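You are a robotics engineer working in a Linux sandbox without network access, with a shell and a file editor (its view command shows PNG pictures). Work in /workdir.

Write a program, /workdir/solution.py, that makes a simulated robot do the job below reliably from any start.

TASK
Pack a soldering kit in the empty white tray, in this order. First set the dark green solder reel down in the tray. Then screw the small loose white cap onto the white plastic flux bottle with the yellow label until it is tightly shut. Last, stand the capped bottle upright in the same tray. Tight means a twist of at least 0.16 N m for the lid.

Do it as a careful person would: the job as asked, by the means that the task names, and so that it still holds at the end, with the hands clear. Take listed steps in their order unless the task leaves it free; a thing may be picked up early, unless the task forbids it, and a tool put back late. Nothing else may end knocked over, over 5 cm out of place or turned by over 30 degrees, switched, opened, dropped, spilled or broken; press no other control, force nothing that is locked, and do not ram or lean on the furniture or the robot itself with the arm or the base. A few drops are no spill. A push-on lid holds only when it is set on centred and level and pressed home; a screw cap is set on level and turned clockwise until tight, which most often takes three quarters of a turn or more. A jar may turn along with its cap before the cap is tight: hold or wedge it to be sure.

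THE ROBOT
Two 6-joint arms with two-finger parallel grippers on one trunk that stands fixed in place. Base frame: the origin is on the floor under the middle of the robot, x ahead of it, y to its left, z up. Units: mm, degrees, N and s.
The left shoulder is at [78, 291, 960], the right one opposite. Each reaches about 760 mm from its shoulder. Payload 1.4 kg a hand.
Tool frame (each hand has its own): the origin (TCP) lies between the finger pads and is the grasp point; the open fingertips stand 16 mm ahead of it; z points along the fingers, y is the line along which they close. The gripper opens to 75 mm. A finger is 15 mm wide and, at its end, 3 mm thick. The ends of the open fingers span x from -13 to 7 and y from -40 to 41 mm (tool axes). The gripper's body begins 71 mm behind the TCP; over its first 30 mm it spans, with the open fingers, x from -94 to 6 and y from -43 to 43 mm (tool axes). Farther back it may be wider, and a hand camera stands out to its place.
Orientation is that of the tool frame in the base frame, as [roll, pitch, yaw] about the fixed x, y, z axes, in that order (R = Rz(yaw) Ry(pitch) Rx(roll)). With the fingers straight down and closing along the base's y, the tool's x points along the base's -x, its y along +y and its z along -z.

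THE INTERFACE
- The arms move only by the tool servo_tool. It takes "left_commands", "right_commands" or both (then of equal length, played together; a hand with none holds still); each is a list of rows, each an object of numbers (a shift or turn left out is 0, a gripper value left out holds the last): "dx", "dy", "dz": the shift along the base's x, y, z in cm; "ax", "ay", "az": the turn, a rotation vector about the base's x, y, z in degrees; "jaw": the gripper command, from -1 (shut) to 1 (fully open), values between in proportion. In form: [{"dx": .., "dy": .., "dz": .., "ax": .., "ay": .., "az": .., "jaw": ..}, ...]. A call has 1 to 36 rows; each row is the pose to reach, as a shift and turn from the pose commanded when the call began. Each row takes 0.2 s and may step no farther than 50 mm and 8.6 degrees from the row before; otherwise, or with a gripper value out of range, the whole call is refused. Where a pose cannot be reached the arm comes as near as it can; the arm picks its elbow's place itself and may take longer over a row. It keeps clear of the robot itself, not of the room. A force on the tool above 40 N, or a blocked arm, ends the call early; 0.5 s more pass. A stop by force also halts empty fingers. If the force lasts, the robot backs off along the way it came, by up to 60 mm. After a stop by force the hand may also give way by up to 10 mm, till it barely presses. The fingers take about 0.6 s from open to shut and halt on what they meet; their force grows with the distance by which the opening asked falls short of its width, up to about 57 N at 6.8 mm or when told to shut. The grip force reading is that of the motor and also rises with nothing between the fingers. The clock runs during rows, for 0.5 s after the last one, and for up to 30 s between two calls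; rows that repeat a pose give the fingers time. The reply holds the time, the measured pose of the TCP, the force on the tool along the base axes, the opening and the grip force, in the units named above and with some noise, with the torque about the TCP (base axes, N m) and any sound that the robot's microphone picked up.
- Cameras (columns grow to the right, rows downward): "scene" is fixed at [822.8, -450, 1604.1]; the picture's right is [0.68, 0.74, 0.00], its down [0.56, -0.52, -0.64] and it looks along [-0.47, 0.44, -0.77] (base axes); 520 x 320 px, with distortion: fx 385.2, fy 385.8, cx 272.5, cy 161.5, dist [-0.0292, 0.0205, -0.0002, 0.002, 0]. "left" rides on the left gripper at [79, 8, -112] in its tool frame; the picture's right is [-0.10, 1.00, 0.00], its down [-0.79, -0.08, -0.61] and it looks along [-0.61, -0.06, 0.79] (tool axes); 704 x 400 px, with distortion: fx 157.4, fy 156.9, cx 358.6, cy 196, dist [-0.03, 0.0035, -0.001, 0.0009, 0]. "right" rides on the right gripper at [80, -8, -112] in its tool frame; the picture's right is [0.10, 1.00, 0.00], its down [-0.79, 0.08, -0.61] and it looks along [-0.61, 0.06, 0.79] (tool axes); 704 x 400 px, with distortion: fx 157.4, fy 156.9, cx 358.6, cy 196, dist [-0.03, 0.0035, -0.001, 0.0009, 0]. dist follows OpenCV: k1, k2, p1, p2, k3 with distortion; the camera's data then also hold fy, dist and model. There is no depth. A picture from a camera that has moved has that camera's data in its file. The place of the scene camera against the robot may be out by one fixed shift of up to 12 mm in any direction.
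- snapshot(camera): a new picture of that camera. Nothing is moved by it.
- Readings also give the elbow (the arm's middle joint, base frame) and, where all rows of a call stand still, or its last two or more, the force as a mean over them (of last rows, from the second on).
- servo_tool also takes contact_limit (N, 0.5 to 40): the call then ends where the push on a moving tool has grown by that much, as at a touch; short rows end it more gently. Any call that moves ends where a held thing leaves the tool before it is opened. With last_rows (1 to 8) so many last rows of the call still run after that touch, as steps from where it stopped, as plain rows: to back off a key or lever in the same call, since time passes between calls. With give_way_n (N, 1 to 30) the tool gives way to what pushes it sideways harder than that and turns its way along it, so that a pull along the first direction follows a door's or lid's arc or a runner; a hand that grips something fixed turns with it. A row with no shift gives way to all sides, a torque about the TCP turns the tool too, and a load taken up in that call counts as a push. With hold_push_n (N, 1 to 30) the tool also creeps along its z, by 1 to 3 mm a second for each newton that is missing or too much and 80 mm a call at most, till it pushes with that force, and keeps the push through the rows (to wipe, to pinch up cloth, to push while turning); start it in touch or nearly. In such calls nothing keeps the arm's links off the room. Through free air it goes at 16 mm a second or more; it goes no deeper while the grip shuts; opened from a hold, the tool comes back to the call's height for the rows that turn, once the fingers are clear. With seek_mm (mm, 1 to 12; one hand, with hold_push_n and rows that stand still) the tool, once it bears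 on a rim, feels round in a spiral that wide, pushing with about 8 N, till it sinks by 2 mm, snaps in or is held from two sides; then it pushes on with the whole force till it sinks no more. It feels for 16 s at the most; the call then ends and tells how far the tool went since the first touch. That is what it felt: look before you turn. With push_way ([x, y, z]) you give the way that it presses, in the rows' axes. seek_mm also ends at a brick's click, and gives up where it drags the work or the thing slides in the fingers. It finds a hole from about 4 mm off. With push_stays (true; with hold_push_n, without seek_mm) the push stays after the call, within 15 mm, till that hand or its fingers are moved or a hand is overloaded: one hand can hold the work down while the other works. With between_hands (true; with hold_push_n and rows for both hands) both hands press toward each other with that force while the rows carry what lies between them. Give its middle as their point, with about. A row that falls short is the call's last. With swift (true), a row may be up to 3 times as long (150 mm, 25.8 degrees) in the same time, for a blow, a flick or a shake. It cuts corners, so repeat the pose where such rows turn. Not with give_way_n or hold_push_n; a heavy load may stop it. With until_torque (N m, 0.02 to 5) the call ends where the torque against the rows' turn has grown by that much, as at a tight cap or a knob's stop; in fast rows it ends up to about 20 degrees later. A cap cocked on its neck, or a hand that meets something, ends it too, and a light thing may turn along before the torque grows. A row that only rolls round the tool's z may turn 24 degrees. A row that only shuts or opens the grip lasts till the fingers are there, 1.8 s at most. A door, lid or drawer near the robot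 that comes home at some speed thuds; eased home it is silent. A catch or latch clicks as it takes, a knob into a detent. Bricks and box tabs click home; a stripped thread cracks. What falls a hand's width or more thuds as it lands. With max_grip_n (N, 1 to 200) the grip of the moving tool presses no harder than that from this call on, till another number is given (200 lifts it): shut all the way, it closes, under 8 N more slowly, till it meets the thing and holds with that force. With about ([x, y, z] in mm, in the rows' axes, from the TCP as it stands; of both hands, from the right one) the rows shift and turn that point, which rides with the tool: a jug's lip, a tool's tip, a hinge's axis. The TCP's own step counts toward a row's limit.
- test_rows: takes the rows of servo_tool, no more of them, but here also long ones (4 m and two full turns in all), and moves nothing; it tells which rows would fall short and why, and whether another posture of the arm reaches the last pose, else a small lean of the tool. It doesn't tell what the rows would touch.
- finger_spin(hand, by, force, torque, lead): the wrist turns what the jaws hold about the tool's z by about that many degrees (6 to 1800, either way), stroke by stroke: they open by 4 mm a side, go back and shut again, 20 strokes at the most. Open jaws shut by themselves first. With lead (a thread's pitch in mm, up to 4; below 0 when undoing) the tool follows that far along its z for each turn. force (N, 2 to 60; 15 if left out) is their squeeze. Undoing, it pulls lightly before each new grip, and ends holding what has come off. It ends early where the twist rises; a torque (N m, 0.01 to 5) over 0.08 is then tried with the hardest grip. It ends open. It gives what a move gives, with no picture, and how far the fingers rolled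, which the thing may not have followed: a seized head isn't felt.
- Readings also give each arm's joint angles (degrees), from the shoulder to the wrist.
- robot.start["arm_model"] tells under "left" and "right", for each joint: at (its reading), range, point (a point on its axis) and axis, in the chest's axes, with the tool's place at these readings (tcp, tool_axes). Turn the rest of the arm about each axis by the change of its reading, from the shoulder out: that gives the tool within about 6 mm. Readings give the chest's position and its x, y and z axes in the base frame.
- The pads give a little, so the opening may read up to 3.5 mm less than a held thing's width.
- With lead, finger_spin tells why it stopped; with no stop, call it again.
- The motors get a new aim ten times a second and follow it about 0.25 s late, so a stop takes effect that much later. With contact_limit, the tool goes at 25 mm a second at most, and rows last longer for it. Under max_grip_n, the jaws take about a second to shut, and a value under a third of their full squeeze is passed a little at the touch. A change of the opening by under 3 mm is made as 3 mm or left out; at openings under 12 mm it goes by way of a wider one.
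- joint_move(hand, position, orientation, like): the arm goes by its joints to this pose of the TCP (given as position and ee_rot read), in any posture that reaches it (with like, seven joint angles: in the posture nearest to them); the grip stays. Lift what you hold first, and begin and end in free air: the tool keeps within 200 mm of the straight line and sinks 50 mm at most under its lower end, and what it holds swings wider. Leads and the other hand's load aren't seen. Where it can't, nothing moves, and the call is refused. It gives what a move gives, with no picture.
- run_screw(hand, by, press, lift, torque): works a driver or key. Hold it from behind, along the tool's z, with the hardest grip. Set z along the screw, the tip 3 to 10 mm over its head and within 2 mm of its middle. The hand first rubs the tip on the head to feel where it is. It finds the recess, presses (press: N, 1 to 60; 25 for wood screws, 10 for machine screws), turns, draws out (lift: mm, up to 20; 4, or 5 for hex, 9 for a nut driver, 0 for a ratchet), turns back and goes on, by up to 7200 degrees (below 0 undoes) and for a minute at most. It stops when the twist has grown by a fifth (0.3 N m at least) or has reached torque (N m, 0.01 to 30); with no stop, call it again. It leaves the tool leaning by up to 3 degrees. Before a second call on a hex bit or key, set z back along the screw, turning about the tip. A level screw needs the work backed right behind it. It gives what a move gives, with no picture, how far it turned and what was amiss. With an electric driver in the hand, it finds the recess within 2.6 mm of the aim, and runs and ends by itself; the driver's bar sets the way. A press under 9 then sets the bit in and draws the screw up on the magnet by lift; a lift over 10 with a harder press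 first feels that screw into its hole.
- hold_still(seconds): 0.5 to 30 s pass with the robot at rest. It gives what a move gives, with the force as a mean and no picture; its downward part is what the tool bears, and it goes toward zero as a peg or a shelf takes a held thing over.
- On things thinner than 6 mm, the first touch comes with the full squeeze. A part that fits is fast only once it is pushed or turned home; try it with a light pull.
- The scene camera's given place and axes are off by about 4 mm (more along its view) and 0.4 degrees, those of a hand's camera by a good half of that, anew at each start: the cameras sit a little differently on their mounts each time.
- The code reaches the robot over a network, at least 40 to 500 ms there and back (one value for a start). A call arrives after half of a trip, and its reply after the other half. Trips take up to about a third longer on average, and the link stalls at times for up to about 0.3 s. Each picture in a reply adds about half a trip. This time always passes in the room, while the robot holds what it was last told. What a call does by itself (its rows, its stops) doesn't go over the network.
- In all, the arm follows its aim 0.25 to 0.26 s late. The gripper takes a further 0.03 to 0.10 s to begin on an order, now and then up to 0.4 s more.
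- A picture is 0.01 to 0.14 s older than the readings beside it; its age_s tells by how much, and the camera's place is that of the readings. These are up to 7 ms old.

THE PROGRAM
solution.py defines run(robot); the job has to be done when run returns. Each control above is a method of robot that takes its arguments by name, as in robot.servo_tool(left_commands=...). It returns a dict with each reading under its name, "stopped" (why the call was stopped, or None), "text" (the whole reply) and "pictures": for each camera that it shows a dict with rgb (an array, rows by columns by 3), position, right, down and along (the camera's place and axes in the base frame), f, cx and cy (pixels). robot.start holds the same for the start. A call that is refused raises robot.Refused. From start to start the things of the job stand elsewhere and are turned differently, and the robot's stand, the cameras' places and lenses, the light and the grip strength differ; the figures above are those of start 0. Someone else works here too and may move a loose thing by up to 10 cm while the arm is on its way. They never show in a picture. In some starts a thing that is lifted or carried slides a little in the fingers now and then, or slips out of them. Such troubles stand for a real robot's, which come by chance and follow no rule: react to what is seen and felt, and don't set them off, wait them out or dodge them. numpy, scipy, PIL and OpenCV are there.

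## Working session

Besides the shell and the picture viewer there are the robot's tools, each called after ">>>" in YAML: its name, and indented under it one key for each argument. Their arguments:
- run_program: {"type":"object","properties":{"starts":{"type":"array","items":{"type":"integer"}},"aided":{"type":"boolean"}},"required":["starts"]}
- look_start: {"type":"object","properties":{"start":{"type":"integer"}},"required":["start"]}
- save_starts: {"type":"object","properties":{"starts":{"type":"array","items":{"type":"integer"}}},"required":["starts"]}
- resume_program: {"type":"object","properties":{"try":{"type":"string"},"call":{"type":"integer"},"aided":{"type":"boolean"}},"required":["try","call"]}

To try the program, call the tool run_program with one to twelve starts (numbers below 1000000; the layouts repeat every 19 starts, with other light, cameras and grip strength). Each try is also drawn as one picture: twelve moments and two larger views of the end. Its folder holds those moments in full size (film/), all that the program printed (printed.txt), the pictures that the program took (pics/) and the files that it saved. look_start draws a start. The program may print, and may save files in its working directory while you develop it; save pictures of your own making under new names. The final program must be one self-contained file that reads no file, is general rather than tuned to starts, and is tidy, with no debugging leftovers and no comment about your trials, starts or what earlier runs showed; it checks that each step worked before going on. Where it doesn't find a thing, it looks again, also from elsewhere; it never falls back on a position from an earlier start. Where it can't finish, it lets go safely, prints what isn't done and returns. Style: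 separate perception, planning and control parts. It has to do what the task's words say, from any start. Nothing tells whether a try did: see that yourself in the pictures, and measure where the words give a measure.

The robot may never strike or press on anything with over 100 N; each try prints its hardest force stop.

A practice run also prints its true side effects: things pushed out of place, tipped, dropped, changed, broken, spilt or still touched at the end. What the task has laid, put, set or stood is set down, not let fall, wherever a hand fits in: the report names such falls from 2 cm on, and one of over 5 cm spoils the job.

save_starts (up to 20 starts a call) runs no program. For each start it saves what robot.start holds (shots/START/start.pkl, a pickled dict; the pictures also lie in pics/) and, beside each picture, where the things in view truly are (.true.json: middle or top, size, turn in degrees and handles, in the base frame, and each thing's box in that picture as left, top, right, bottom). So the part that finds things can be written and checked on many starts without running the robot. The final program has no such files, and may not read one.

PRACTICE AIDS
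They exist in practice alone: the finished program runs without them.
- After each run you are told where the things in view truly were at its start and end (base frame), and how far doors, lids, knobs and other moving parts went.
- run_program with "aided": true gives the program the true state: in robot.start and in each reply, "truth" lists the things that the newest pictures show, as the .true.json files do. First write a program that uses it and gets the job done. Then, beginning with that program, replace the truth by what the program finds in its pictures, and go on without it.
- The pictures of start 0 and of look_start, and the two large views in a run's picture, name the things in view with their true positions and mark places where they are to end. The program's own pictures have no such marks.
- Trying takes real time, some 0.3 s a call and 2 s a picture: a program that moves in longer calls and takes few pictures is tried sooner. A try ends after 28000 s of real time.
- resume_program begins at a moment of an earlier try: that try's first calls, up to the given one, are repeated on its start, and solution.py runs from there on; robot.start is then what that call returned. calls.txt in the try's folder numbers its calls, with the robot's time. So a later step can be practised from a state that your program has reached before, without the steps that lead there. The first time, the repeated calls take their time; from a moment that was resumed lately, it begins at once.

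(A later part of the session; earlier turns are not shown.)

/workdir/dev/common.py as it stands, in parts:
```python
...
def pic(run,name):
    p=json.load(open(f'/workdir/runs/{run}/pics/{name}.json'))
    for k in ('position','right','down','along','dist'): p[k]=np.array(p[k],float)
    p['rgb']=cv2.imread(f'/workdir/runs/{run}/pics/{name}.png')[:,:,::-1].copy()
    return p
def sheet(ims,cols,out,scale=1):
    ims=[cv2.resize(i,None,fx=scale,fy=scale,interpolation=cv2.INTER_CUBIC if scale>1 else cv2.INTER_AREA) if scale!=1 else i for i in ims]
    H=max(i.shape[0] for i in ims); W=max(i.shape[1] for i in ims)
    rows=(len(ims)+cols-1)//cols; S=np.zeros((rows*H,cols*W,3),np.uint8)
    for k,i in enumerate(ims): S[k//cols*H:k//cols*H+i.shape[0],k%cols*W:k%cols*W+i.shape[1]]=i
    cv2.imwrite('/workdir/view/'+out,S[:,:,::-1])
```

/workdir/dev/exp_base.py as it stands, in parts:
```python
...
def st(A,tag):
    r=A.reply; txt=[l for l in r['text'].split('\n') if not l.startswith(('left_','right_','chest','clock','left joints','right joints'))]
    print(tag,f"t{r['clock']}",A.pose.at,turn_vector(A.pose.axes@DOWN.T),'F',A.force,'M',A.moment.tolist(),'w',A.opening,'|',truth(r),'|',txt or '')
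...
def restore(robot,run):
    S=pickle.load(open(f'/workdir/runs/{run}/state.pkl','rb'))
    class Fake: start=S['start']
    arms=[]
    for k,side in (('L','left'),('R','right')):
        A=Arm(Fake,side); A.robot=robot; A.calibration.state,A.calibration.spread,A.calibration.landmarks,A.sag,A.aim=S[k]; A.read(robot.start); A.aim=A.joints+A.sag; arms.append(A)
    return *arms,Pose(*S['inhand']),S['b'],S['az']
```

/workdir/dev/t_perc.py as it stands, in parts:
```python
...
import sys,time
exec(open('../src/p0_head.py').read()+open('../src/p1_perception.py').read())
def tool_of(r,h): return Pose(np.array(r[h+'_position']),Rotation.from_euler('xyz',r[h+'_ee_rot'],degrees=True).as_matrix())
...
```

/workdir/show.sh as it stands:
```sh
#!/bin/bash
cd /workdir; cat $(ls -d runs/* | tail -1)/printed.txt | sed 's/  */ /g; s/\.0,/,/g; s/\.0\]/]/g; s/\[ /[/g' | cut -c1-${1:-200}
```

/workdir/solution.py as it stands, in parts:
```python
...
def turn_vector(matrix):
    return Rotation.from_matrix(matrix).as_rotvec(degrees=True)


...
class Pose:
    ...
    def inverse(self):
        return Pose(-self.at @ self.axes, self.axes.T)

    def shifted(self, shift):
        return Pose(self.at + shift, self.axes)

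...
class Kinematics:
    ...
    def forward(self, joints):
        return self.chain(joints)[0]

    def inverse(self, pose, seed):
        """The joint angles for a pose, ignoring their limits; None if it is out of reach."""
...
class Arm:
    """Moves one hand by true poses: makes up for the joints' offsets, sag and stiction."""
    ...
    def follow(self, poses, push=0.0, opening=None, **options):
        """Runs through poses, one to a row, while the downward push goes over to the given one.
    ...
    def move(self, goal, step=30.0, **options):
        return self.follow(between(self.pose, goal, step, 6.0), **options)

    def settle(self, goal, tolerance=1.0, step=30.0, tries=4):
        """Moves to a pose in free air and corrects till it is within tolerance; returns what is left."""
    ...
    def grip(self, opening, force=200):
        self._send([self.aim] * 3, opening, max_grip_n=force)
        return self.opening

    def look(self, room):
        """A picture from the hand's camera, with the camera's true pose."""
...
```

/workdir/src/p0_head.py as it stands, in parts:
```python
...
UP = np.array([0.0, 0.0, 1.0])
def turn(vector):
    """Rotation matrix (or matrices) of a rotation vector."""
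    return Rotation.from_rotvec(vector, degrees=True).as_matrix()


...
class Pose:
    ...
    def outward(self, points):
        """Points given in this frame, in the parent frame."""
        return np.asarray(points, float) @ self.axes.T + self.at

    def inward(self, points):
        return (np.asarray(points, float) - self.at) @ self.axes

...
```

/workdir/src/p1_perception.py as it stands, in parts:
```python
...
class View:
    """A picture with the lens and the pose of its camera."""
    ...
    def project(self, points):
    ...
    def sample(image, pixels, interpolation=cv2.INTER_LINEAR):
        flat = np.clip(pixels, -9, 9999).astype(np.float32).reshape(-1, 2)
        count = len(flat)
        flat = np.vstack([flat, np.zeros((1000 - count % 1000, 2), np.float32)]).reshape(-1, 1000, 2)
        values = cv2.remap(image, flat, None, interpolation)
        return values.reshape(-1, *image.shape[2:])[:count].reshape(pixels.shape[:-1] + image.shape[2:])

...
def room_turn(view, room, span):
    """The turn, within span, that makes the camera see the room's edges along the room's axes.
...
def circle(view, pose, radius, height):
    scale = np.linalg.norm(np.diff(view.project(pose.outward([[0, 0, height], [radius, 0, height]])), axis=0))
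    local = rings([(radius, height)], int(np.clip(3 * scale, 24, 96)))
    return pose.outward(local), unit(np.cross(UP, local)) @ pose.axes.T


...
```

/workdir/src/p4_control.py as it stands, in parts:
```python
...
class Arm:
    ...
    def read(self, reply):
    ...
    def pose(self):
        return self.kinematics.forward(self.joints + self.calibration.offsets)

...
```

View /workdir/runs/010_start0/film.png

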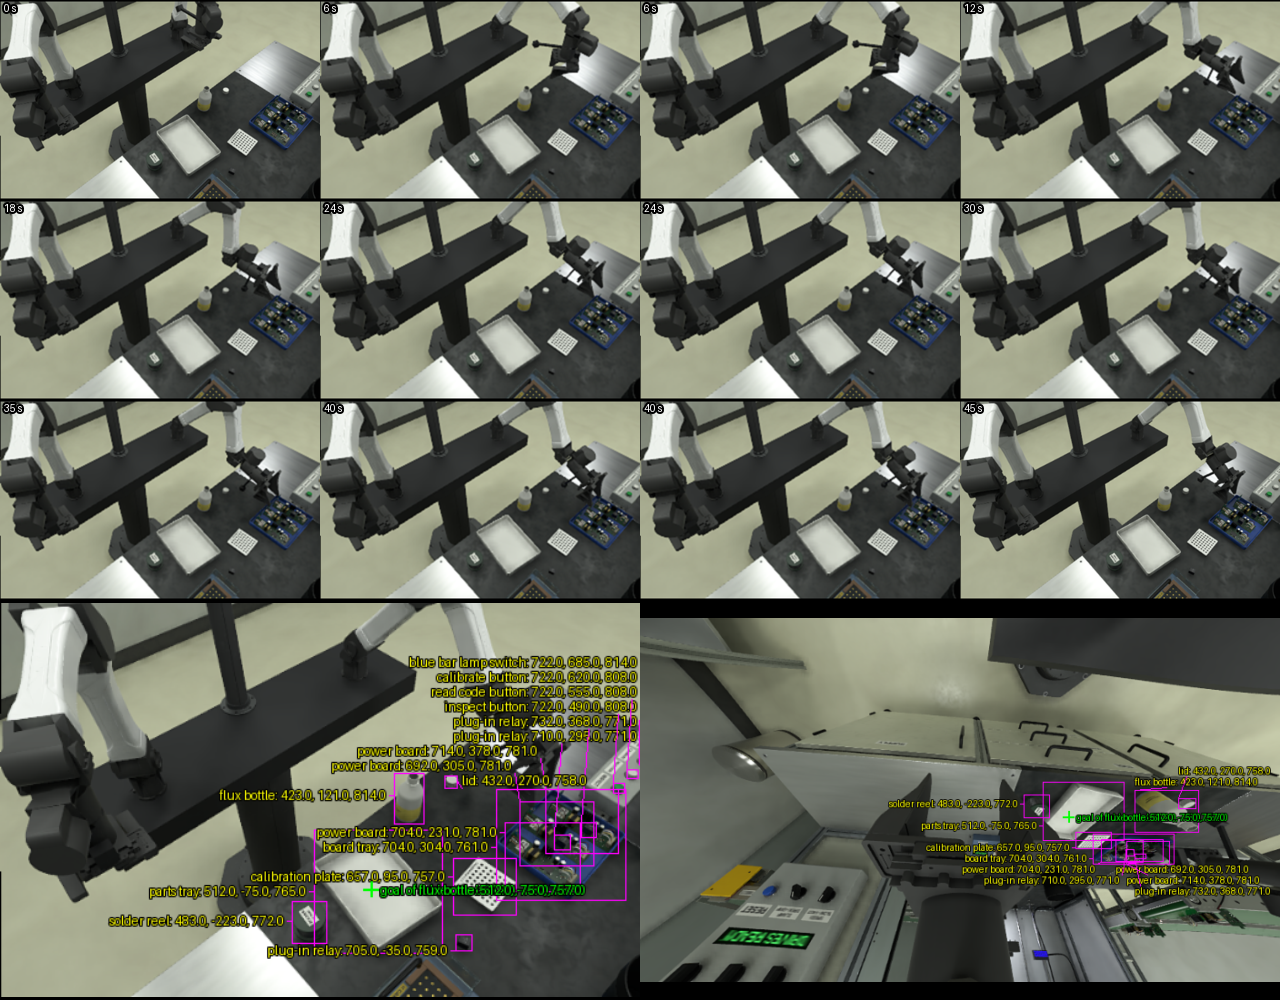

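```bash
cd /workdir; ls runs/010_start0/film; cd dev; python3 -c "
from common import *
import glob
fs=sorted(glob.glob('../runs/010_start0/film/*.png'))
ims=[cv2.imread(f)[:,:,::-1] for f in fs]; print(ims[0].shape)
H,W=ims[0].shape[:2]
g=lambda i:(255*(i/255)**0.6).astype(np.uint8)
a=cv2.imread('../runs/008_start0/pics/017_right.png')[::-1,::-1,::-1][180:320,260:420]
sheet([cv2.resize(g(ims[k][:int(H*.55),int(W*.55):]),None,fx=2.6,fy=2.6,interpolation=cv2.INTER_CUBIC) for k in (1,3,5)]+[cv2.resize(g(a),None,fx=3.4,fy=3.4,interpolation=cv2.INTER_CUBIC)],2,'a.png')"
```

```text
00_0s.png
01_6s.png
02_6s.png
03_12s.png
04_18s.png
05_24s.png
06_24s.png
07_30s.png
08_35s.png
09_40s.png
10_40s.png
11_45s.png
(400, 640, 3)
```

View /workdir/view/a.png

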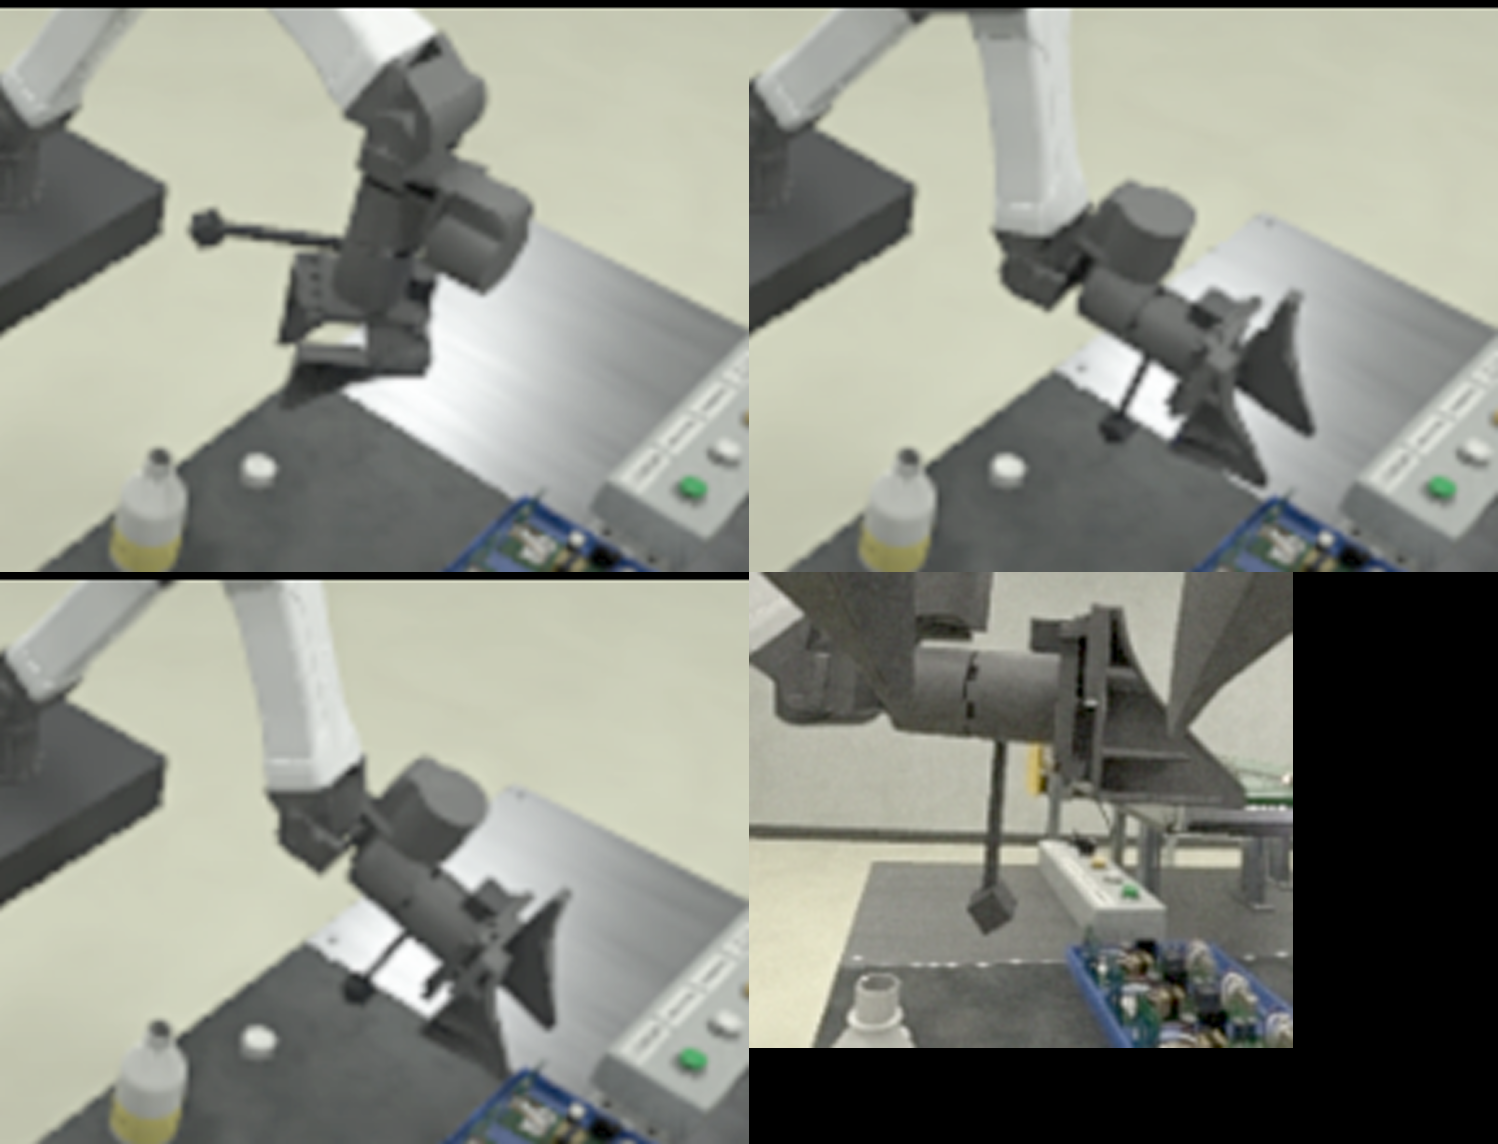

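```bash
cd /workdir/dev; cat > geo.py <<'EOF'
from common import *
exec(open('../src/p0_head.py').read()+open('../src/p1_perception.py').read())
DOWN=np.diag([-1.,1,-1])
def hand(at,az,tilt=0): return Pose(np.array(at,float),turn(az*UP)@turn([0,-tilt,0])@DOWN)
ims=[]
for name,op in (('017_right',75),('020_right',27)):
    v=View(pic('008_start0',name)); rt=room_turn(v,np.eye(3),8); v.pose.axes=turn(rt[0])@v.pose.axes; print(rt[0])
    tool=hand([600,100,1000],-20,90)
    print('cam in tool',tool.inward(v.pose.at))
    for y in (-op/2,):
        xs,zs=np.meshgrid(np.arange(-130,130,0.25),np.arange(-200,40,0.25),indexing='ij')
        P=tool.outward(np.stack([xs,np.full(xs.shape,y-10),zs],-1))
        im=v.sample(v.rgb,v.project(P),cv2.INTER_CUBIC); im=(255*(im/255)**0.55).astype(np.uint8).copy()
        for x in range(-120,130,20): cv2.line(im,(0,(x+130)*4),(8,(x+130)*4),(255,0,0),1); cv2.putText(im,str(x),(10,(x+130)*4+4),0,0.45,(255,0,0),1)
        for z in range(-180,40,20):
            cv2.putText(im,str(z),((z+200)*4-12,14),0,0.45,(255,0,0),1)
            for x in range(-120,130,20): cv2.circle(im,((z+200)*4,(x+130)*4),2,(255,255,0),-1)
        ims.append(im)
sheet(ims,2,'a.png',0.9)
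EOF
python3 geo.py
```

```text
[ 0.05 -1.   -0.51]
cam in tool [ -28.1  -328.81  -53.15]
[ 0.07 -1.04 -0.48]
cam in tool [ -28.1  -328.64  -52.99]
```

View /workdir/view/a.png

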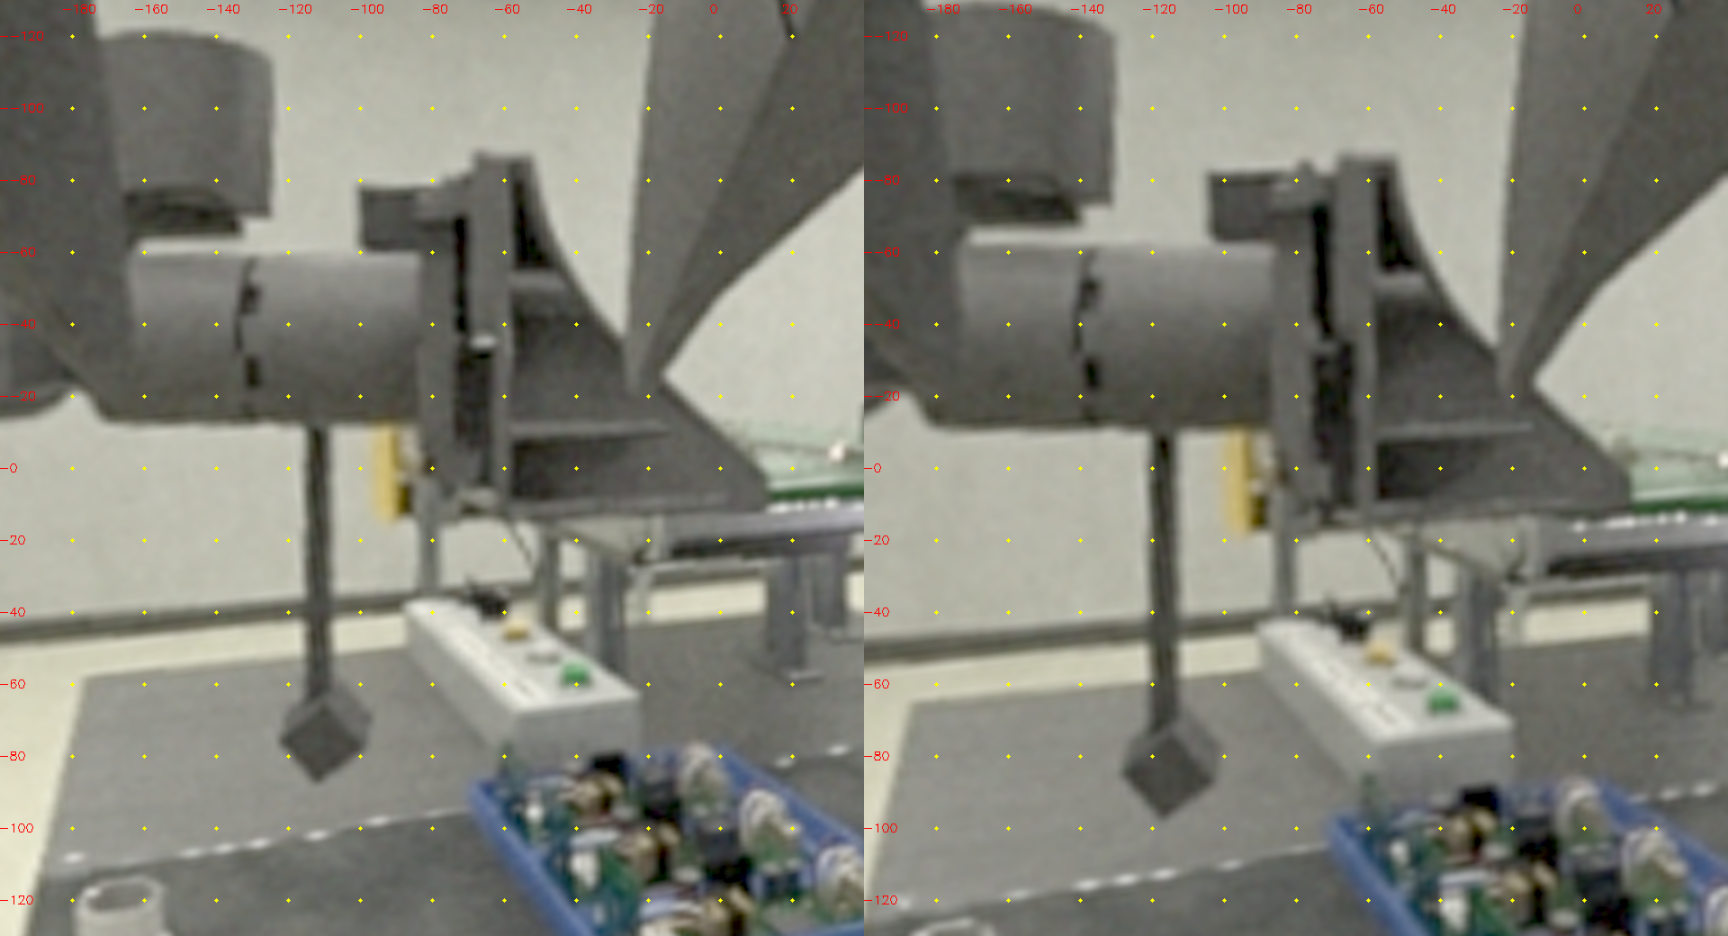

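```bash
cd /workdir; sed -n 36,66p runs/007_start0/calls.txt | tr '\n' ';'; cat > dev/exp6.py <<'EOF'
def rows_to(A,poses):
    o=A.kinematics.forward(A.aim); rows=[]
    for p in poses:
        q=A.kinematics.forward(A.kinematics.inverse(p,A.joints)-A.calibration.offsets)
        rows.append(dict(zip(("dx","dy","dz","ax","ay","az"),np.round(np.r_[(q.at-o.at)/10,turn_vector(q.axes@o.axes.T)],3).tolist())))
    return rows
def run(robot):
    L,R,inhand,b,az=restore(robot,'004_start0')
    def rel():
        T={t['name']:t for t in L.reply['truth']}; return (T['lid']['yaw']-T['flux bottle']['yaw'])%360
    def over(z,yaw): 
        h=hand([0,0,0],yaw); return h.shifted(np.array([b[0],b[1],z])-(h*inhand).at)
    st(L,'start'); L.grip(44); L.settle(over(866,35),1.0); st(L,'back'); L.grip(0); st(L,f'grip {rel()}')
    A=30; d=np.array([np.cos(np.radians(A)),np.sin(np.radians(A)),0])
    R.move(hand([380,-200,1000],20,45)); R.look(np.eye(3))
    for a,h in ((75,77),(70,66),(80,55),(85,45)):
        for lift in (0,):
            P=[hand(np.array([b[0],b[1],750+h])-d*k,A,a) for k in (120,60,40,30,20,10,4,0)]
            print(a,h,[np.round(R.kinematics.inverse(p,R.joints)).tolist() for p in (P[0],P[-1])])
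            print(robot.test_rows(right_commands=rows_to(R,P))['text'])
EOF
cat src/p*.py dev/exp_base.py dev/exp6.py > solution.py
```

```text
36 36.5 s servo_tool;37 38.9 s servo_tool;38 40.7 s servo_tool;39 46.3 s servo_tool;40 47.6 s servo_tool;41 49.4 s servo_tool;42 55.0 s servo_tool;43 55.8 s servo_tool;44 57.1 s servo_tool;45 58.5 s servo_tool;46 64.1 s servo_tool;47 65.4 s servo_tool;48 66.8 s servo_tool;49 71.6 s servo_tool;50 72.4 s servo_tool;51 73.7 s servo_tool;52 75.9 s servo_tool;53 77.5 s servo_tool;54 79.0 s servo_tool;55 80.6 s servo_tool;56 82.2 s servo_tool;57 84.4 s servo_tool;58 85.7 s servo_tool;59 88.3 s servo_tool;60 89.1 s servo_tool;61 90.4 s servo_tool;62 92.6 s servo_tool;63 94.2 s servo_tool;64 95.7 s servo_tool;65 97.3 s servo_tool;66 98.9 s servo_tool;
```

>>> resume_program:
  try: "007_start0"
  call: 51
  aided: true

```text
start 0: the program ran to its end; ended at 84 s after 12 calls; force stops 0; side effects: flux bottle/cap is still touched; picture: runs/011_start0/film.png
truly, at the start (base frame, mm): solder reel middle [483.0, -223.0, 772.0], turned 173.0 degrees; parts tray middle [512.0, -75.0, 765.0], turned 81.0 degrees; flux bottle middle [423.0, 121.0, 814.0], turned -31.0 degrees; lid middle [432.0, 270.0, 758.0], turned -90.0 degrees; calibration plate middle [657.0, 95.0, 757.0], turned -86.0 degrees
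truly, at the end (base frame, mm): solder reel middle [483.0, -223.0, 772.0], turned 173.0 degrees; parts tray middle [512.0, -75.0, 765.0], turned 81.0 degrees; flux bottle middle [423.0, 119.0, 814.0], turned -38.0 degrees; lid middle [423.0, 120.0, 874.0], turned 39.0 degrees; calibration plate middle [657.0, 95.0, 757.0], turned -86.0 degrees; power board middle [707.0, 232.0, 781.0], turned -90.0 degrees; cross screwdriver middle [450.0, 30.0, 557.0], turned -87.0 degrees; plug-in relay middle [705.0, -35.0, 759.0], turned -70.0 degrees; power board middle [707.0, 305.0, 781.0], turned -92.0 degrees; board tray middle [707.0, 305.0, 761.0], turned -90.0 degrees; plug-in relay middle [725.0, 294.0, 771.0], turned -92.0 degrees; tester hood middle [723.0, -215.0, 837.0], turned to -0.0 degrees (shut 0.0, open 92.0); power board middle [707.0, 378.0, 781.0], turned -89.0 degrees; tool drawer middle [542.0, -103.0, 578.0], slid to 0.0 (shut 0.0, open 380.0); plug-in relay middle [725.0, 368.0, 771.0], turned -89.0 degrees; test button middle [705.0, -360.0, 794.0], slid to -0.0 (shut 0.0, open 3.0)
truly, parts that move: tool drawer slides from 0 (shut) to 380 (open) mm: 0 at the start, 0 to 0 on the way, 0 at the end; tester hood turns from 0 (shut) to 92 (open) degrees: -0 at the start, -0 to -0 on the way, -0 at the end; test button slides from 0 (shut) to 3 (open) mm: -0 at the start, -0 to -0 on the way, -0 at the end
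start t73.7 [424.9 122.5 890. ] [-0.1 -0.1 -1.5] F [ 4.  -2.2  0.4] M [-0.01, 0.01, -0.07] w 26.2 | flux [423.0, 119.0, 814.0] y-38.0 t0  lid [423.0, 119.0, 874.0] y39.0 t0  | 
back t79.8 [424.2 122.8 890.5] [-0.1 -0.5 35.2] F [-1.7  0.  -0.6] M [0.01, 0.0, 0.02] w 44.5 | flux [423.0, 119.0, 814.0] y-38.0 t0  lid [423.0, 119.0, 874.0] y39.0 t0  | 
grip 77.0 t81.2 [424.3 123.  890.5] [-0.2 -0.3 35.3] F [-3.8  0.3  0.9] M [0.05, -0.01, 0.03] w 26.2 | flux [423.0, 119.0, 814.0] y-38.0 t0  lid [422.0, 120.0, 874.0] y39.0 t0  | 
75 77 [[66.0, 35.0, 142.0, -69.0, 124.0, 11.0], [56.0, 46.0, 115.0, -54.0, 115.0, 7.0]]
every row is in reach
70 66 [[65.0, 33.0, 140.0, -59.0, 122.0, 13.0], [56.0, 45.0, 112.0, -46.0, 114.0, 9.0]]
right hand would fall short: row 8 (row 8: the arm would meet the other arm; short by 6.0 mm and 0.0 degrees; no clear posture reaches the last pose from here; it does with the tool turned by [-5.0, -3.0, -14.0] degrees about the base axes)
80 55 [[66.0, 46.0, 142.0, -85.0, 126.0, 7.0], [56.0, 53.0, 115.0, -67.0, 116.0, 5.0]]
right hand would fall short: row 1, 2, 3, 4, 5, 6, 7, 8 (row 1: the arm would meet the robot's body; short by 13.0 mm and 1.0 degrees; another posture of the arm reaches the last pose)
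85 45 [[67.0, 54.0, 140.0, -98.0, 127.0, 4.0], [57.0, 59.0, 115.0, -78.0, 117.0, 3.0]]
right hand would fall short: row 1, 2, 3, 4, 5, 6, 7, 8 (row 1: the arm would meet the robot's body; short by 40.0 mm and 5.0 degrees; another posture of the arm reaches the last pose)
```

```bash
cd /workdir; python3 - <<'EOF'
s=open('dev/exp6.py').read()
s=s[:s.index("    for a,h in ((75,77)")]+'''    G=hand(np.array([b[0],b[1],750+77])-d*4,A,75)
    R.move(G.shifted(-d*60+60*UP)); R.settle(G.shifted(-d*60)); R.look(np.eye(3)); st(R,'pre')
    R.settle(G,step=10); st(R,'at'); R.look(np.eye(3)); R.grip(0); st(R,'held'); robot.snapshot(camera='scene')
    L.grip(38); L.settle(over(866,60),1.0); L.grip(0); st(L,'grip'); yaw=60
    for i in range(16):
        stop=L.follow([over(866,yaw-1.5*k) for k in range(1,4)]+[over(866,yaw-4.5)]*2); yaw-=4.5; R.read(L.reply)
        st(L,f'rel {rel()} R {R.moment[2]} {R.force}')
    robot.snapshot(camera='right'); robot.snapshot(camera='left')
'''
open('dev/exp7.py','w').write(s)
EOF
cat src/p*.py dev/exp_base.py dev/exp7.py > solution.py
```

```text
(no output)
```

>>> resume_program:
  try: "007_start0"
  call: 51
  aided: true

```text
start 0: the program ran to its end; ended at 123 s after 40 calls; force stops 0; side effects: flux bottle is still touched; flux bottle/cap is still touched; picture: runs/012_start0/film.png
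truly, at the start (base frame, mm): solder reel middle [483.0, -223.0, 772.0], turned 173.0 degrees; parts tray middle [512.0, -75.0, 765.0], turned 81.0 degrees; flux bottle middle [423.0, 121.0, 814.0], turned -31.0 degrees; lid middle [432.0, 270.0, 758.0], turned -90.0 degrees; calibration plate middle [657.0, 95.0, 757.0], turned -86.0 degrees
truly, at the end (base frame, mm): solder reel middle [483.0, -223.0, 772.0], turned 173.0 degrees; parts tray middle [512.0, -75.0, 765.0], turned 81.0 degrees; flux bottle middle [425.0, 111.0, 816.0], turned -48.0 degrees; lid middle [425.0, 113.0, 875.0], turned 1.0 degrees; calibration plate middle [657.0, 95.0, 757.0], turned -86.0 degrees; power board middle [707.0, 232.0, 781.0], turned -90.0 degrees; plug-in relay middle [705.0, -35.0, 759.0], turned -70.0 degrees; tool drawer middle [542.0, -103.0, 578.0], slid to 0.0 (shut 0.0, open 380.0); power board middle [707.0, 305.0, 781.0], turned -92.0 degrees; board tray middle [707.0, 305.0, 761.0], turned -90.0 degrees; plug-in relay middle [725.0, 294.0, 771.0], turned -92.0 degrees; power board middle [707.0, 378.0, 781.0], turned -89.0 degrees; plug-in relay middle [725.0, 368.0, 771.0], turned -89.0 degrees; tester hood middle [723.0, -215.0, 837.0], turned to -0.0 degrees (shut 0.0, open 92.0)
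truly, parts that move: tool drawer slides from 0 (shut) to 380 (open) mm: 0 at the start, 0 to 0 on the way, 0 at the end; tester hood turns from 0 (shut) to 92 (open) degrees: -0 at the start, -0 to -0 on the way, -0 at the end; test button slides from 0 (shut) to 3 (open) mm: -0 at the start, -0 to -0 on the way, -0 at the end
.0, 122.0, 815.0] y-38.0 t1  lid [422.0, 122.0, 875.0] y23.0 t1  | 
rel 58.0 R -0.17 [0.1 0.5 0.7] t105.8 [421.2 121.9 890.2] [ 0.1  1.1 39.5] F [-1.9  0.2  0. ] M [-0.03, 0.07, 0.31] w 26.2 | flux [421.0, 121.0, 815.0] y-39.0 t1  lid [422.0, 122.0, 875.0] y19.0 t1  | 
rel 54.0 R -0.19 [-0.2  0.9 -0.4] t107.4 [420.9 121.7 890.1] [-0.   0.9 35.2] F [-5.4  1.6  0.2] M [0.01, 0.05, 0.34] w 26.2 | flux [422.0, 121.0, 815.0] y-39.0 t1  lid [423.0, 121.0, 875.0] y15.0 t1  | 
rel 49.0 R -0.25 [ 0.2  0.8 -1.1] t109.0 [421.1 122.  890. ] [-0.2  0.9 30.9] F [-5.5  1.   0.5] M [0.03, 0.1, 0.37] w 26.2 | flux [422.0, 120.0, 815.0] y-39.0 t1  lid [423.0, 121.0, 875.0] y10.0 t1  | 
rel 49.0 R -0.47 [-0.6  1.4 -0.3] t110.5 [423.2 119.4 890.3] [-0.6  0.9 28.6] F [-4.2 -0.2 -0.2] M [0.04, 0.12, 0.64] w 26.2 | flux [424.0, 117.0, 816.0] y-41.0 t2  lid [425.0, 118.0, 875.0] y8.0 t2  | 
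rel 49.0 R -0.64 [ 1.2  1.7 -1. ] t112.1 [421.7 118.4 890.5] [-1.   0.9 24.2] F [-3.1 -0.5  0.4] M [0.11, 0.1, 0.7] w 26.2 | flux [423.0, 116.0, 816.0] y-45.0 t2  lid [423.0, 117.0, 875.0] y4.0 t2  | 
rel 49.0 R -0.83 [-0.2  1.  -1.8] t113.7 [423.8 115.3 891.2] [-1.1  0.9 22. ] F [-5.2 -0.1  0.8] M [0.12, 0.09, 1.07] w 26.2 | flux [425.0, 112.0, 816.0] y-47.0 t2  lid [426.0, 114.0, 876.0] y2.0 t2  | 
rel 48.0 R -0.85 [ 0.6  2.2 -2.7] t115.3 [424.8 115.5 891. ] [-2.   0.5 17.1] F [-4.  -0.3 -0.2] M [0.05, 0.16, 0.95] w 26.6 | flux [425.0, 111.0, 816.0] y-47.0 t2  lid [426.0, 113.0, 876.0] y1.0 t2  | 
rel 48.0 R -0.8 [-0.6  1.6 -1.8] t116.8 [425.5 115.7 891.1] [-1.9  0.2 12.5] F [-1.6 -1.4  1.1] M [0.02, 0.17, 0.99] w 26.6 | flux [425.0, 111.0, 816.0] y-47.0 t2  lid [426.0, 113.0, 876.0] y1.0 t2  | 
rel 48.0 R -0.83 [-0.8  1.6 -2.3] t118.4 [426.3 115.8 891. ] [-2.  -0.1  8. ] F [-4.8  0.6  0. ] M [0.01, 0.15, 0.95] w 26.2 | flux [425.0, 111.0, 816.0] y-47.0 t2  lid [426.0, 113.0, 876.0] y1.0 t2  | 
rel 48.0 R -0.8 [-0.2  2.2 -2.6] t120.0 [427.  116.1 890.9] [-2.1 -0.2  3.6] F [-5.1  0.4  0.8] M [0.07, 0.08, 0.94] w 26.2 | flux [425.0, 111.0, 816.0] y-47.0 t2  lid [425.0, 113.0, 876.0] y1.0 t2  | 
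rel 48.0 R -0.89 [-0.4  1.7 -2.6] t121.5 [428.  115.9 891.1] [-2.1 -0.4 -0.3] F [-3.   0.1  0.5] M [0.12, 0.13, 1.04] w 26.2 | flux [425.0, 112.0, 816.0] y-47.0 t2  lid [425.0, 113.0, 876.0] y1.0 t2  | 
rel 49.0 R -0.86 [-0.2  0.8 -1.1] t123.1 [428.5 115.6 890.7] [-2.2 -0.6 -4.8] F [-4.2  1.1  0.1] M [0.05, 0.12, 1.08] w 26.2 | flux [425.0, 111.0, 816.0] y-48.0 t2  lid [425.0, 113.0, 875.0] y1.0 t2  |
```

```bash
cd /workdir; ./show.sh 330
```

```text
start t73.7 [424.9 122.5 890. ] [-0.1 -0.1 -1.5] F [4. -2.2 0.4] M [-0.01, 0.01, -0.07] w 26.2 | flux [423, 119, 814] y-38.0 t0 lid [423, 119, 874] y39.0 t0 | 
back t79.0 [422.6 123. 890.6] [0.2 0. 35.3] F [0.9 -0.9 1.3] M [0.05, 0.02, 0.05] w 44.5 | flux [423, 119, 814] y-38.0 t0 lid [423, 119, 874] y39.0 t0 | 
grip 77.0 t80.3 [422.5 123.2 890.4] [0.1 0.1 35.3] F [-3.5 0.7 0.1] M [0.1, -0.04, -0.04] w 26.2 | flux [422, 120, 814] y-38.0 t1 lid [422, 120, 874] y39.0 t1 | 
pre t87.9 [372.3 85. 825.7] [19. -73.2 25.8] F [-1.3 -2.4 0.8] M [-0.08, -0.01, -0.06] w 74.9 | flux [422, 120, 814] y-38.0 t0 lid [422, 120, 874] y39.0 t1 | 
at t92.1 [420.4 117.8 826.8] [19.5 -73.3 25.2] F [2.1 3.6 -1.7] M [-0.08, 0.05, 0.03] w 74.9 | flux [422, 120, 814] y-38.0 t0 lid [422, 120, 874] y39.0 t1 | 
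held t93.7 [420.2 116.2 826.5] [19. -73.3 25.3] F [0. 0.6 -0.3] M [0.08, -0.09, 0.02] w 54.0 | flux [420, 123, 814] y-38.0 t0 lid [420, 123, 874] y39.0 t0 | 
grip t98.0 [420.5 122.7 889.6] [0.5 0.4 59.9] F [2.4 -0.7 0.3] M [0.02, -0.03, 0.03] w 26.2 | flux [420, 122, 814] y-38.0 t0 lid [421, 122, 874] y39.0 t0 | 
rel 73.0 R -0.04 [-0.4 0.5 0. ] t99.6 [420.4 122.7 889.5] [0.6 0.5 56.2] F [-5.4 2.3 -0.2] M [-0.03, -0.01, 0.11] w 26.2 | flux [420, 122, 815] y-38.0 t0 lid [421, 122, 874] y35.0 t1 | 
rel 69.0 R -0.09 [0.8 1.3 0. ] t101.2 [420.7 122.6 889.8] [0.2 0.6 52.1] F [-5.8 1.7 0.4] M [0.07, 0, 0.18] w 26.2 | flux [421, 122, 815] y-38.0 t1 lid [421, 122, 875] y31.0 t1 | 
rel 65.0 R -0.1 [0.4 0.6 0.2] t102.7 [420.6 122.6 889.7] [0.3 0.7 48. ] F [-4.4 0.5 0.2] M [0.04, 0.04, 0.22] w 26.2 | flux [421, 122, 815] y-38.0 t1 lid [421, 122, 875] y27.0 t1 | 
rel 61.0 R -0.12 [0.9 -0.7 -0.2] t104.3 [420.9 122.2 890. ] [0.2 0.8 43.6] F [-3.1 1.1 -0.3] M [0.01, 0.08, 0.25] w 26.2 | flux [421, 122, 815] y-38.0 t1 lid [422, 122, 875] y23.0 t1 | 
rel 58.0 R -0.17 [0.1 0.5 0.7] t105.8 [421.2 121.9 890.2] [0.1 1.1 39.5] F [-1.9 0.2 0. ] M [-0.03, 0.07, 0.31] w 26.2 | flux [421, 121, 815] y-39.0 t1 lid [422, 122, 875] y19.0 t1 | 
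rel 54.0 R -0.19 [-0.2 0.9 -0.4] t107.4 [420.9 121.7 890.1] [-0. 0.9 35.2] F [-5.4 1.6 0.2] M [0.01, 0.05, 0.34] w 26.2 | flux [422, 121, 815] y-39.0 t1 lid [423, 121, 875] y15.0 t1 | 
rel 49.0 R -0.25 [0.2 0.8 -1.1] t109.0 [421.1 122. 890. ] [-0.2 0.9 30.9] F [-5.5 1. 0.5] M [0.03, 0.1, 0.37] w 26.2 | flux [422, 120, 815] y-39.0 t1 lid [423, 121, 875] y10.0 t1 | 
rel 49.0 R -0.47 [-0.6 1.4 -0.3] t110.5 [423.2 119.4 890.3] [-0.6 0.9 28.6] F [-4.2 -0.2 -0.2] M [0.04, 0.12, 0.64] w 26.2 | flux [424, 117, 816] y-41.0 t2 lid [425, 118, 875] y8.0 t2 | 
rel 49.0 R -0.64 [1.2 1.7 -1. ] t112.1 [421.7 118.4 890.5] [-1. 0.9 24.2] F [-3.1 -0.5 0.4] M [0.11, 0.1, 0.7] w 26.2 | flux [423, 116, 816] y-45.0 t2 lid [423, 117, 875] y4.0 t2 | 
rel 49.0 R -0.83 [-0.2 1. -1.8] t113.7 [423.8 115.3 891.2] [-1.1 0.9 22. ] F [-5.2 -0.1 0.8] M [0.12, 0.09, 1.07] w 26.2 | flux [425, 112, 816] y-47.0 t2 lid [426, 114, 876] y2.0 t2 | 
rel 48.0 R -0.85 [0.6 2.2 -2.7] t115.3 [424.8 115.5 891. ] [-2. 0.5 17.1] F [-4. -0.3 -0.2] M [0.05, 0.16, 0.95] w 26.6 | flux [425, 111, 816] y-47.0 t2 lid [426, 113, 876] y1.0 t2 | 
rel 48.0 R -0.8 [-0.6 1.6 -1.8] t116.8 [425.5 115.7 891.1] [-1.9 0.2 12.5] F [-1.6 -1.4 1.1] M [0.02, 0.17, 0.99] w 26.6 | flux [425, 111, 816] y-47.0 t2 lid [426, 113, 876] y1.0 t2 | 
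rel 48.0 R -0.83 [-0.8 1.6 -2.3] t118.4 [426.3 115.8 891. ] [-2. -0.1 8. ] F [-4.8 0.6 0. ] M [0.01, 0.15, 0.95] w 26.2 | flux [425, 111, 816] y-47.0 t2 lid [426, 113, 876] y1.0 t2 | 
rel 48.0 R -0.8 [-0.2 2.2 -2.6] t120.0 [427. 116.1 890.9] [-2.1 -0.2 3.6] F [-5.1 0.4 0.8] M [0.07, 0.08, 0.94] w 26.2 | flux [425, 111, 816] y-47.0 t2 lid [425, 113, 876] y1.0 t2 | 
rel 48.0 R -0.89 [-0.4 1.7 -2.6] t121.5 [428. 115.9 891.1] [-2.1 -0.4 -0.3] F [-3. 0.1 0.5] M [0.12, 0.13, 1.04] w 26.2 | flux [425, 112, 816] y-47.0 t2 lid [425, 113, 876] y1.0 t2 | 
rel 49.0 R -0.86 [-0.2 0.8 -1.1] t123.1 [428.5 115.6 890.7] [-2.2 -0.6 -4.8] F [-4.2 1.1 0.1] M [0.05, 0.12, 1.08] w 26.2 | flux [425, 111, 816] y-48.0 t2 lid [425, 113, 875] y1.0 t2 | 
```

```bash
cd /workdir; cat > dev/exp8.py <<'EOF'
import re
def rows_to(A,poses):
    o=A.kinematics.forward(A.aim); rows=[]
    for q in poses:
        rows.append(dict(zip(("dx","dy","dz","ax","ay","az"),np.round(np.r_[(q.at-o.at)/10,turn_vector(q.axes@o.axes.T)],3).tolist())))
    return rows
def run(robot):
    L=Arm(robot,'left'); R=Arm(robot,'right'); A=40; d=np.array([np.cos(np.radians(A)),np.sin(np.radians(A)),0])
    c=np.array([380,130,1000.]); L.grip(27)
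    R.move(hand([380,-200,1050],20,45)); R.move(hand(c-d*130+[0,0,-63],A,75))
    for th in (0,15,30,-15,-30):
        L.settle(hand(c,A+th,0),1.0); out=[]
        for a,h in ((75,77),(72,70),(75,57),(80,57),(85,45)):
            ks=np.arange(40,-30,-2)
            P=[hand(L.pose.at+[0,0,h-140]-d*k,A,a) for k in ks]
            t=robot.test_rows(right_commands=rows_to(R,P))['text']
            m=re.search(r'row (\d+)',t); out.append((int(ks[int(m[1])-1]),'other' in t) if m else None)
        print(th,L.pose.at,out)
EOF
cat src/p*.py dev/exp_base.py dev/exp8.py > solution.py
```

```text
(no output)
```

>>> run_program:
  starts: [0,8,12]
  aided: true

```text
start 0: the program ran to its end; ended at 27 s after 47 calls; force stops 0; side effects: none; picture: runs/013_start0/film.png
truly, at the start (base frame, mm): solder reel middle [483.0, -223.0, 772.0], turned 173.0 degrees; parts tray middle [512.0, -75.0, 765.0], turned 81.0 degrees; flux bottle middle [423.0, 121.0, 814.0], turned -31.0 degrees; lid middle [432.0, 270.0, 758.0], turned -90.0 degrees; calibration plate middle [657.0, 95.0, 757.0], turned -86.0 degrees
truly, at the end (base frame, mm): solder reel middle [483.0, -223.0, 772.0], turned 173.0 degrees; parts tray middle [512.0, -75.0, 765.0], turned 81.0 degrees; flux bottle middle [423.0, 121.0, 814.0], turned -31.0 degrees; lid middle [432.0, 270.0, 758.0], turned -90.0 degrees; calibration plate middle [657.0, 95.0, 757.0], turned -86.0 degrees; power board middle [707.0, 232.0, 781.0], turned -90.0 degrees; power board middle [707.0, 305.0, 781.0], turned -92.0 degrees; plug-in relay middle [705.0, -35.0, 759.0], turned -70.0 degrees; board tray middle [707.0, 305.0, 761.0], turned -90.0 degrees; plug-in relay middle [725.0, 294.0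, 771.0], turned -92.0 degrees
truly, parts that move: tester hood turns from 0 (shut) to 92 (open) degrees: -0 at the start, -0 to -0 on the way, -0 at the end
0 [ 379.1  130.2 1001.1] [(-10, True), (-8, True), None, None, None]
15 [378.7 130.4 999. ] [(-14, True), (-6, True), None, None, None]
30 [ 379.9  129.7 1000. ] [None, None, None, None, None]
-15 [ 379.6  129.8 1000.4] [(-18, True), (-14, True), None, None, None]
-30 [380.8 129.9 999.5] [None, None, None, None, None]

start 8: the program ran to its end; ended at 29 s after 45 calls; force stops 0; side effects: none; picture: runs/013_start8/film.png
truly, at the start (base frame, mm): solder reel middle [434.0, -451.0, 772.0], turned -53.0 degrees; parts tray middle [550.0, -182.0, 765.0], turned 173.0 degrees; flux bottle middle [428.0, 43.0, 814.0], turned -112.0 degrees; lid middle [490.0, 167.0, 758.0], turned -90.0 degrees
truly, at the end (base frame, mm): solder reel middle [434.0, -451.0, 772.0], turned -53.0 degrees; parts tray middle [550.0, -182.0, 765.0], turned 173.0 degrees; flux bottle middle [428.0, 43.0, 814.0], turned -112.0 degrees; lid middle [490.0, 167.0, 758.0], turned -90.0 degrees; calibration plate middle [715.0, -8.0, 757.0], turned -86.0 degrees; cross screwdriver middle [450.0, -20.0, 557.0], turned -87.0 degrees; power board middle [765.0, 202.0, 781.0], turned -92.0 degrees
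truly, parts that move: tester hood turns from 0 (shut) to 92 (open) degrees: -0 at the start, -0 to -0 on the way, -0 at the end
0 [ 379.   129.6 1001.3] [(-12, True), (-8, True), None, None, None]
15 [380.8 130.4 999.9] [(-14, True), (-8, True), None, None, None]
30 [ 379.8  129.8 1000.4] [None, None, None, None, None]
-15 [ 379.7  129.8 1000.1] [(-18, True), (-10, True), None, None, None]
-30 [380.  129.6 999. ] [None, None, None, None, None]

start 12: the program ran to its end; ended at 23 s after 41 calls; force stops 0; side effects: none; picture: runs/013_start12/film.png
truly, at the start (base frame, mm): solder reel middle [511.0, -243.0, 772.0], turned 41.0 degrees; parts tray middle [466.0, 17.0, 765.0], turned -179.0 degrees; flux bottle middle [502.0, 196.0, 814.0], turned 130.0 degrees; lid middle [419.0, 270.0, 758.0], turned -90.0 degrees; calibration plate middle [644.0, 95.0, 757.0], turned -86.0 degrees
truly, at the end (base frame, mm): solder reel middle [511.0, -243.0, 772.0], turned 41.0 degrees; parts tray middle [466.0, 17.0, 765.0], turned -179.0 degrees; flux bottle middle [502.0, 196.0, 814.0], turned 130.0 degrees; lid middle [419.0, 270.0, 758.0], turned -90.0 degrees; calibration plate middle [644.0, 95.0, 757.0], turned -86.0 degrees; power board middle [694.0, 232.0, 781.0], turned -90.0 degrees; cross screwdriver middle [450.0, 30.0, 557.0], turned -87.0 degrees; power board middle [694.0, 305.0, 781.0], turned -92.0 degrees; plug-in relay middle [705.0, -35.0, 759.0], turned -70.0 degrees; board tray middle [694.0, 305.0, 761.0], turned -90.0 degrees
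truly, parts that move: tester hood turns from 0 (shut) to 92 (open) degrees: -0 at the start, -0 to -0 on the way, -0 at the end
0 [380.5 130.1 999.3] [(-12, True), (-4, True), None, None, None]
15 [380.4 130.  998.2] [(-18, True), (-14, True), None, None, None]
30 [ 380.3  130.  1000.2] [None, None, None, None, None]
-15 [380.  129.8 999.8] [(-16, True), (-10, True), None, None, None]
-30 [379.3 129.7 999.5] [None, None, None, None, None]
```

```bash
cd /workdir/dev; ls ../runs/012_start0/pics | grep png | tr '\n' ' '; python3 -c "
from common import *
import glob
g=lambda i:(255*(i/255)**0.6).astype(np.uint8)
fs=sorted(glob.glob('../runs/012_start0/pics/*.png'))[-5:]; print(fs)
ims=[g(cv2.imread(f)[:,:,::-1]) for f in fs]
sheet([ims[1][::-1,::-1],cv2.resize(ims[2][40:220,200:480],None,fx=2.2,fy=2.2,interpolation=cv2.INTER_CUBIC),ims[3][::-1,::-1],ims[4]],2,'a.png',1.35)"
```

```text
073_right.png 079_right.png 085_right.png 087_scene.png 111_right.png 112_left.png ['../runs/012_start0/pics/079_right.png', '../runs/012_start0/pics/085_right.png', '../runs/012_start0/pics/087_scene.png', '../runs/012_start0/pics/111_right.png', '../runs/012_start0/pics/112_left.png']
```

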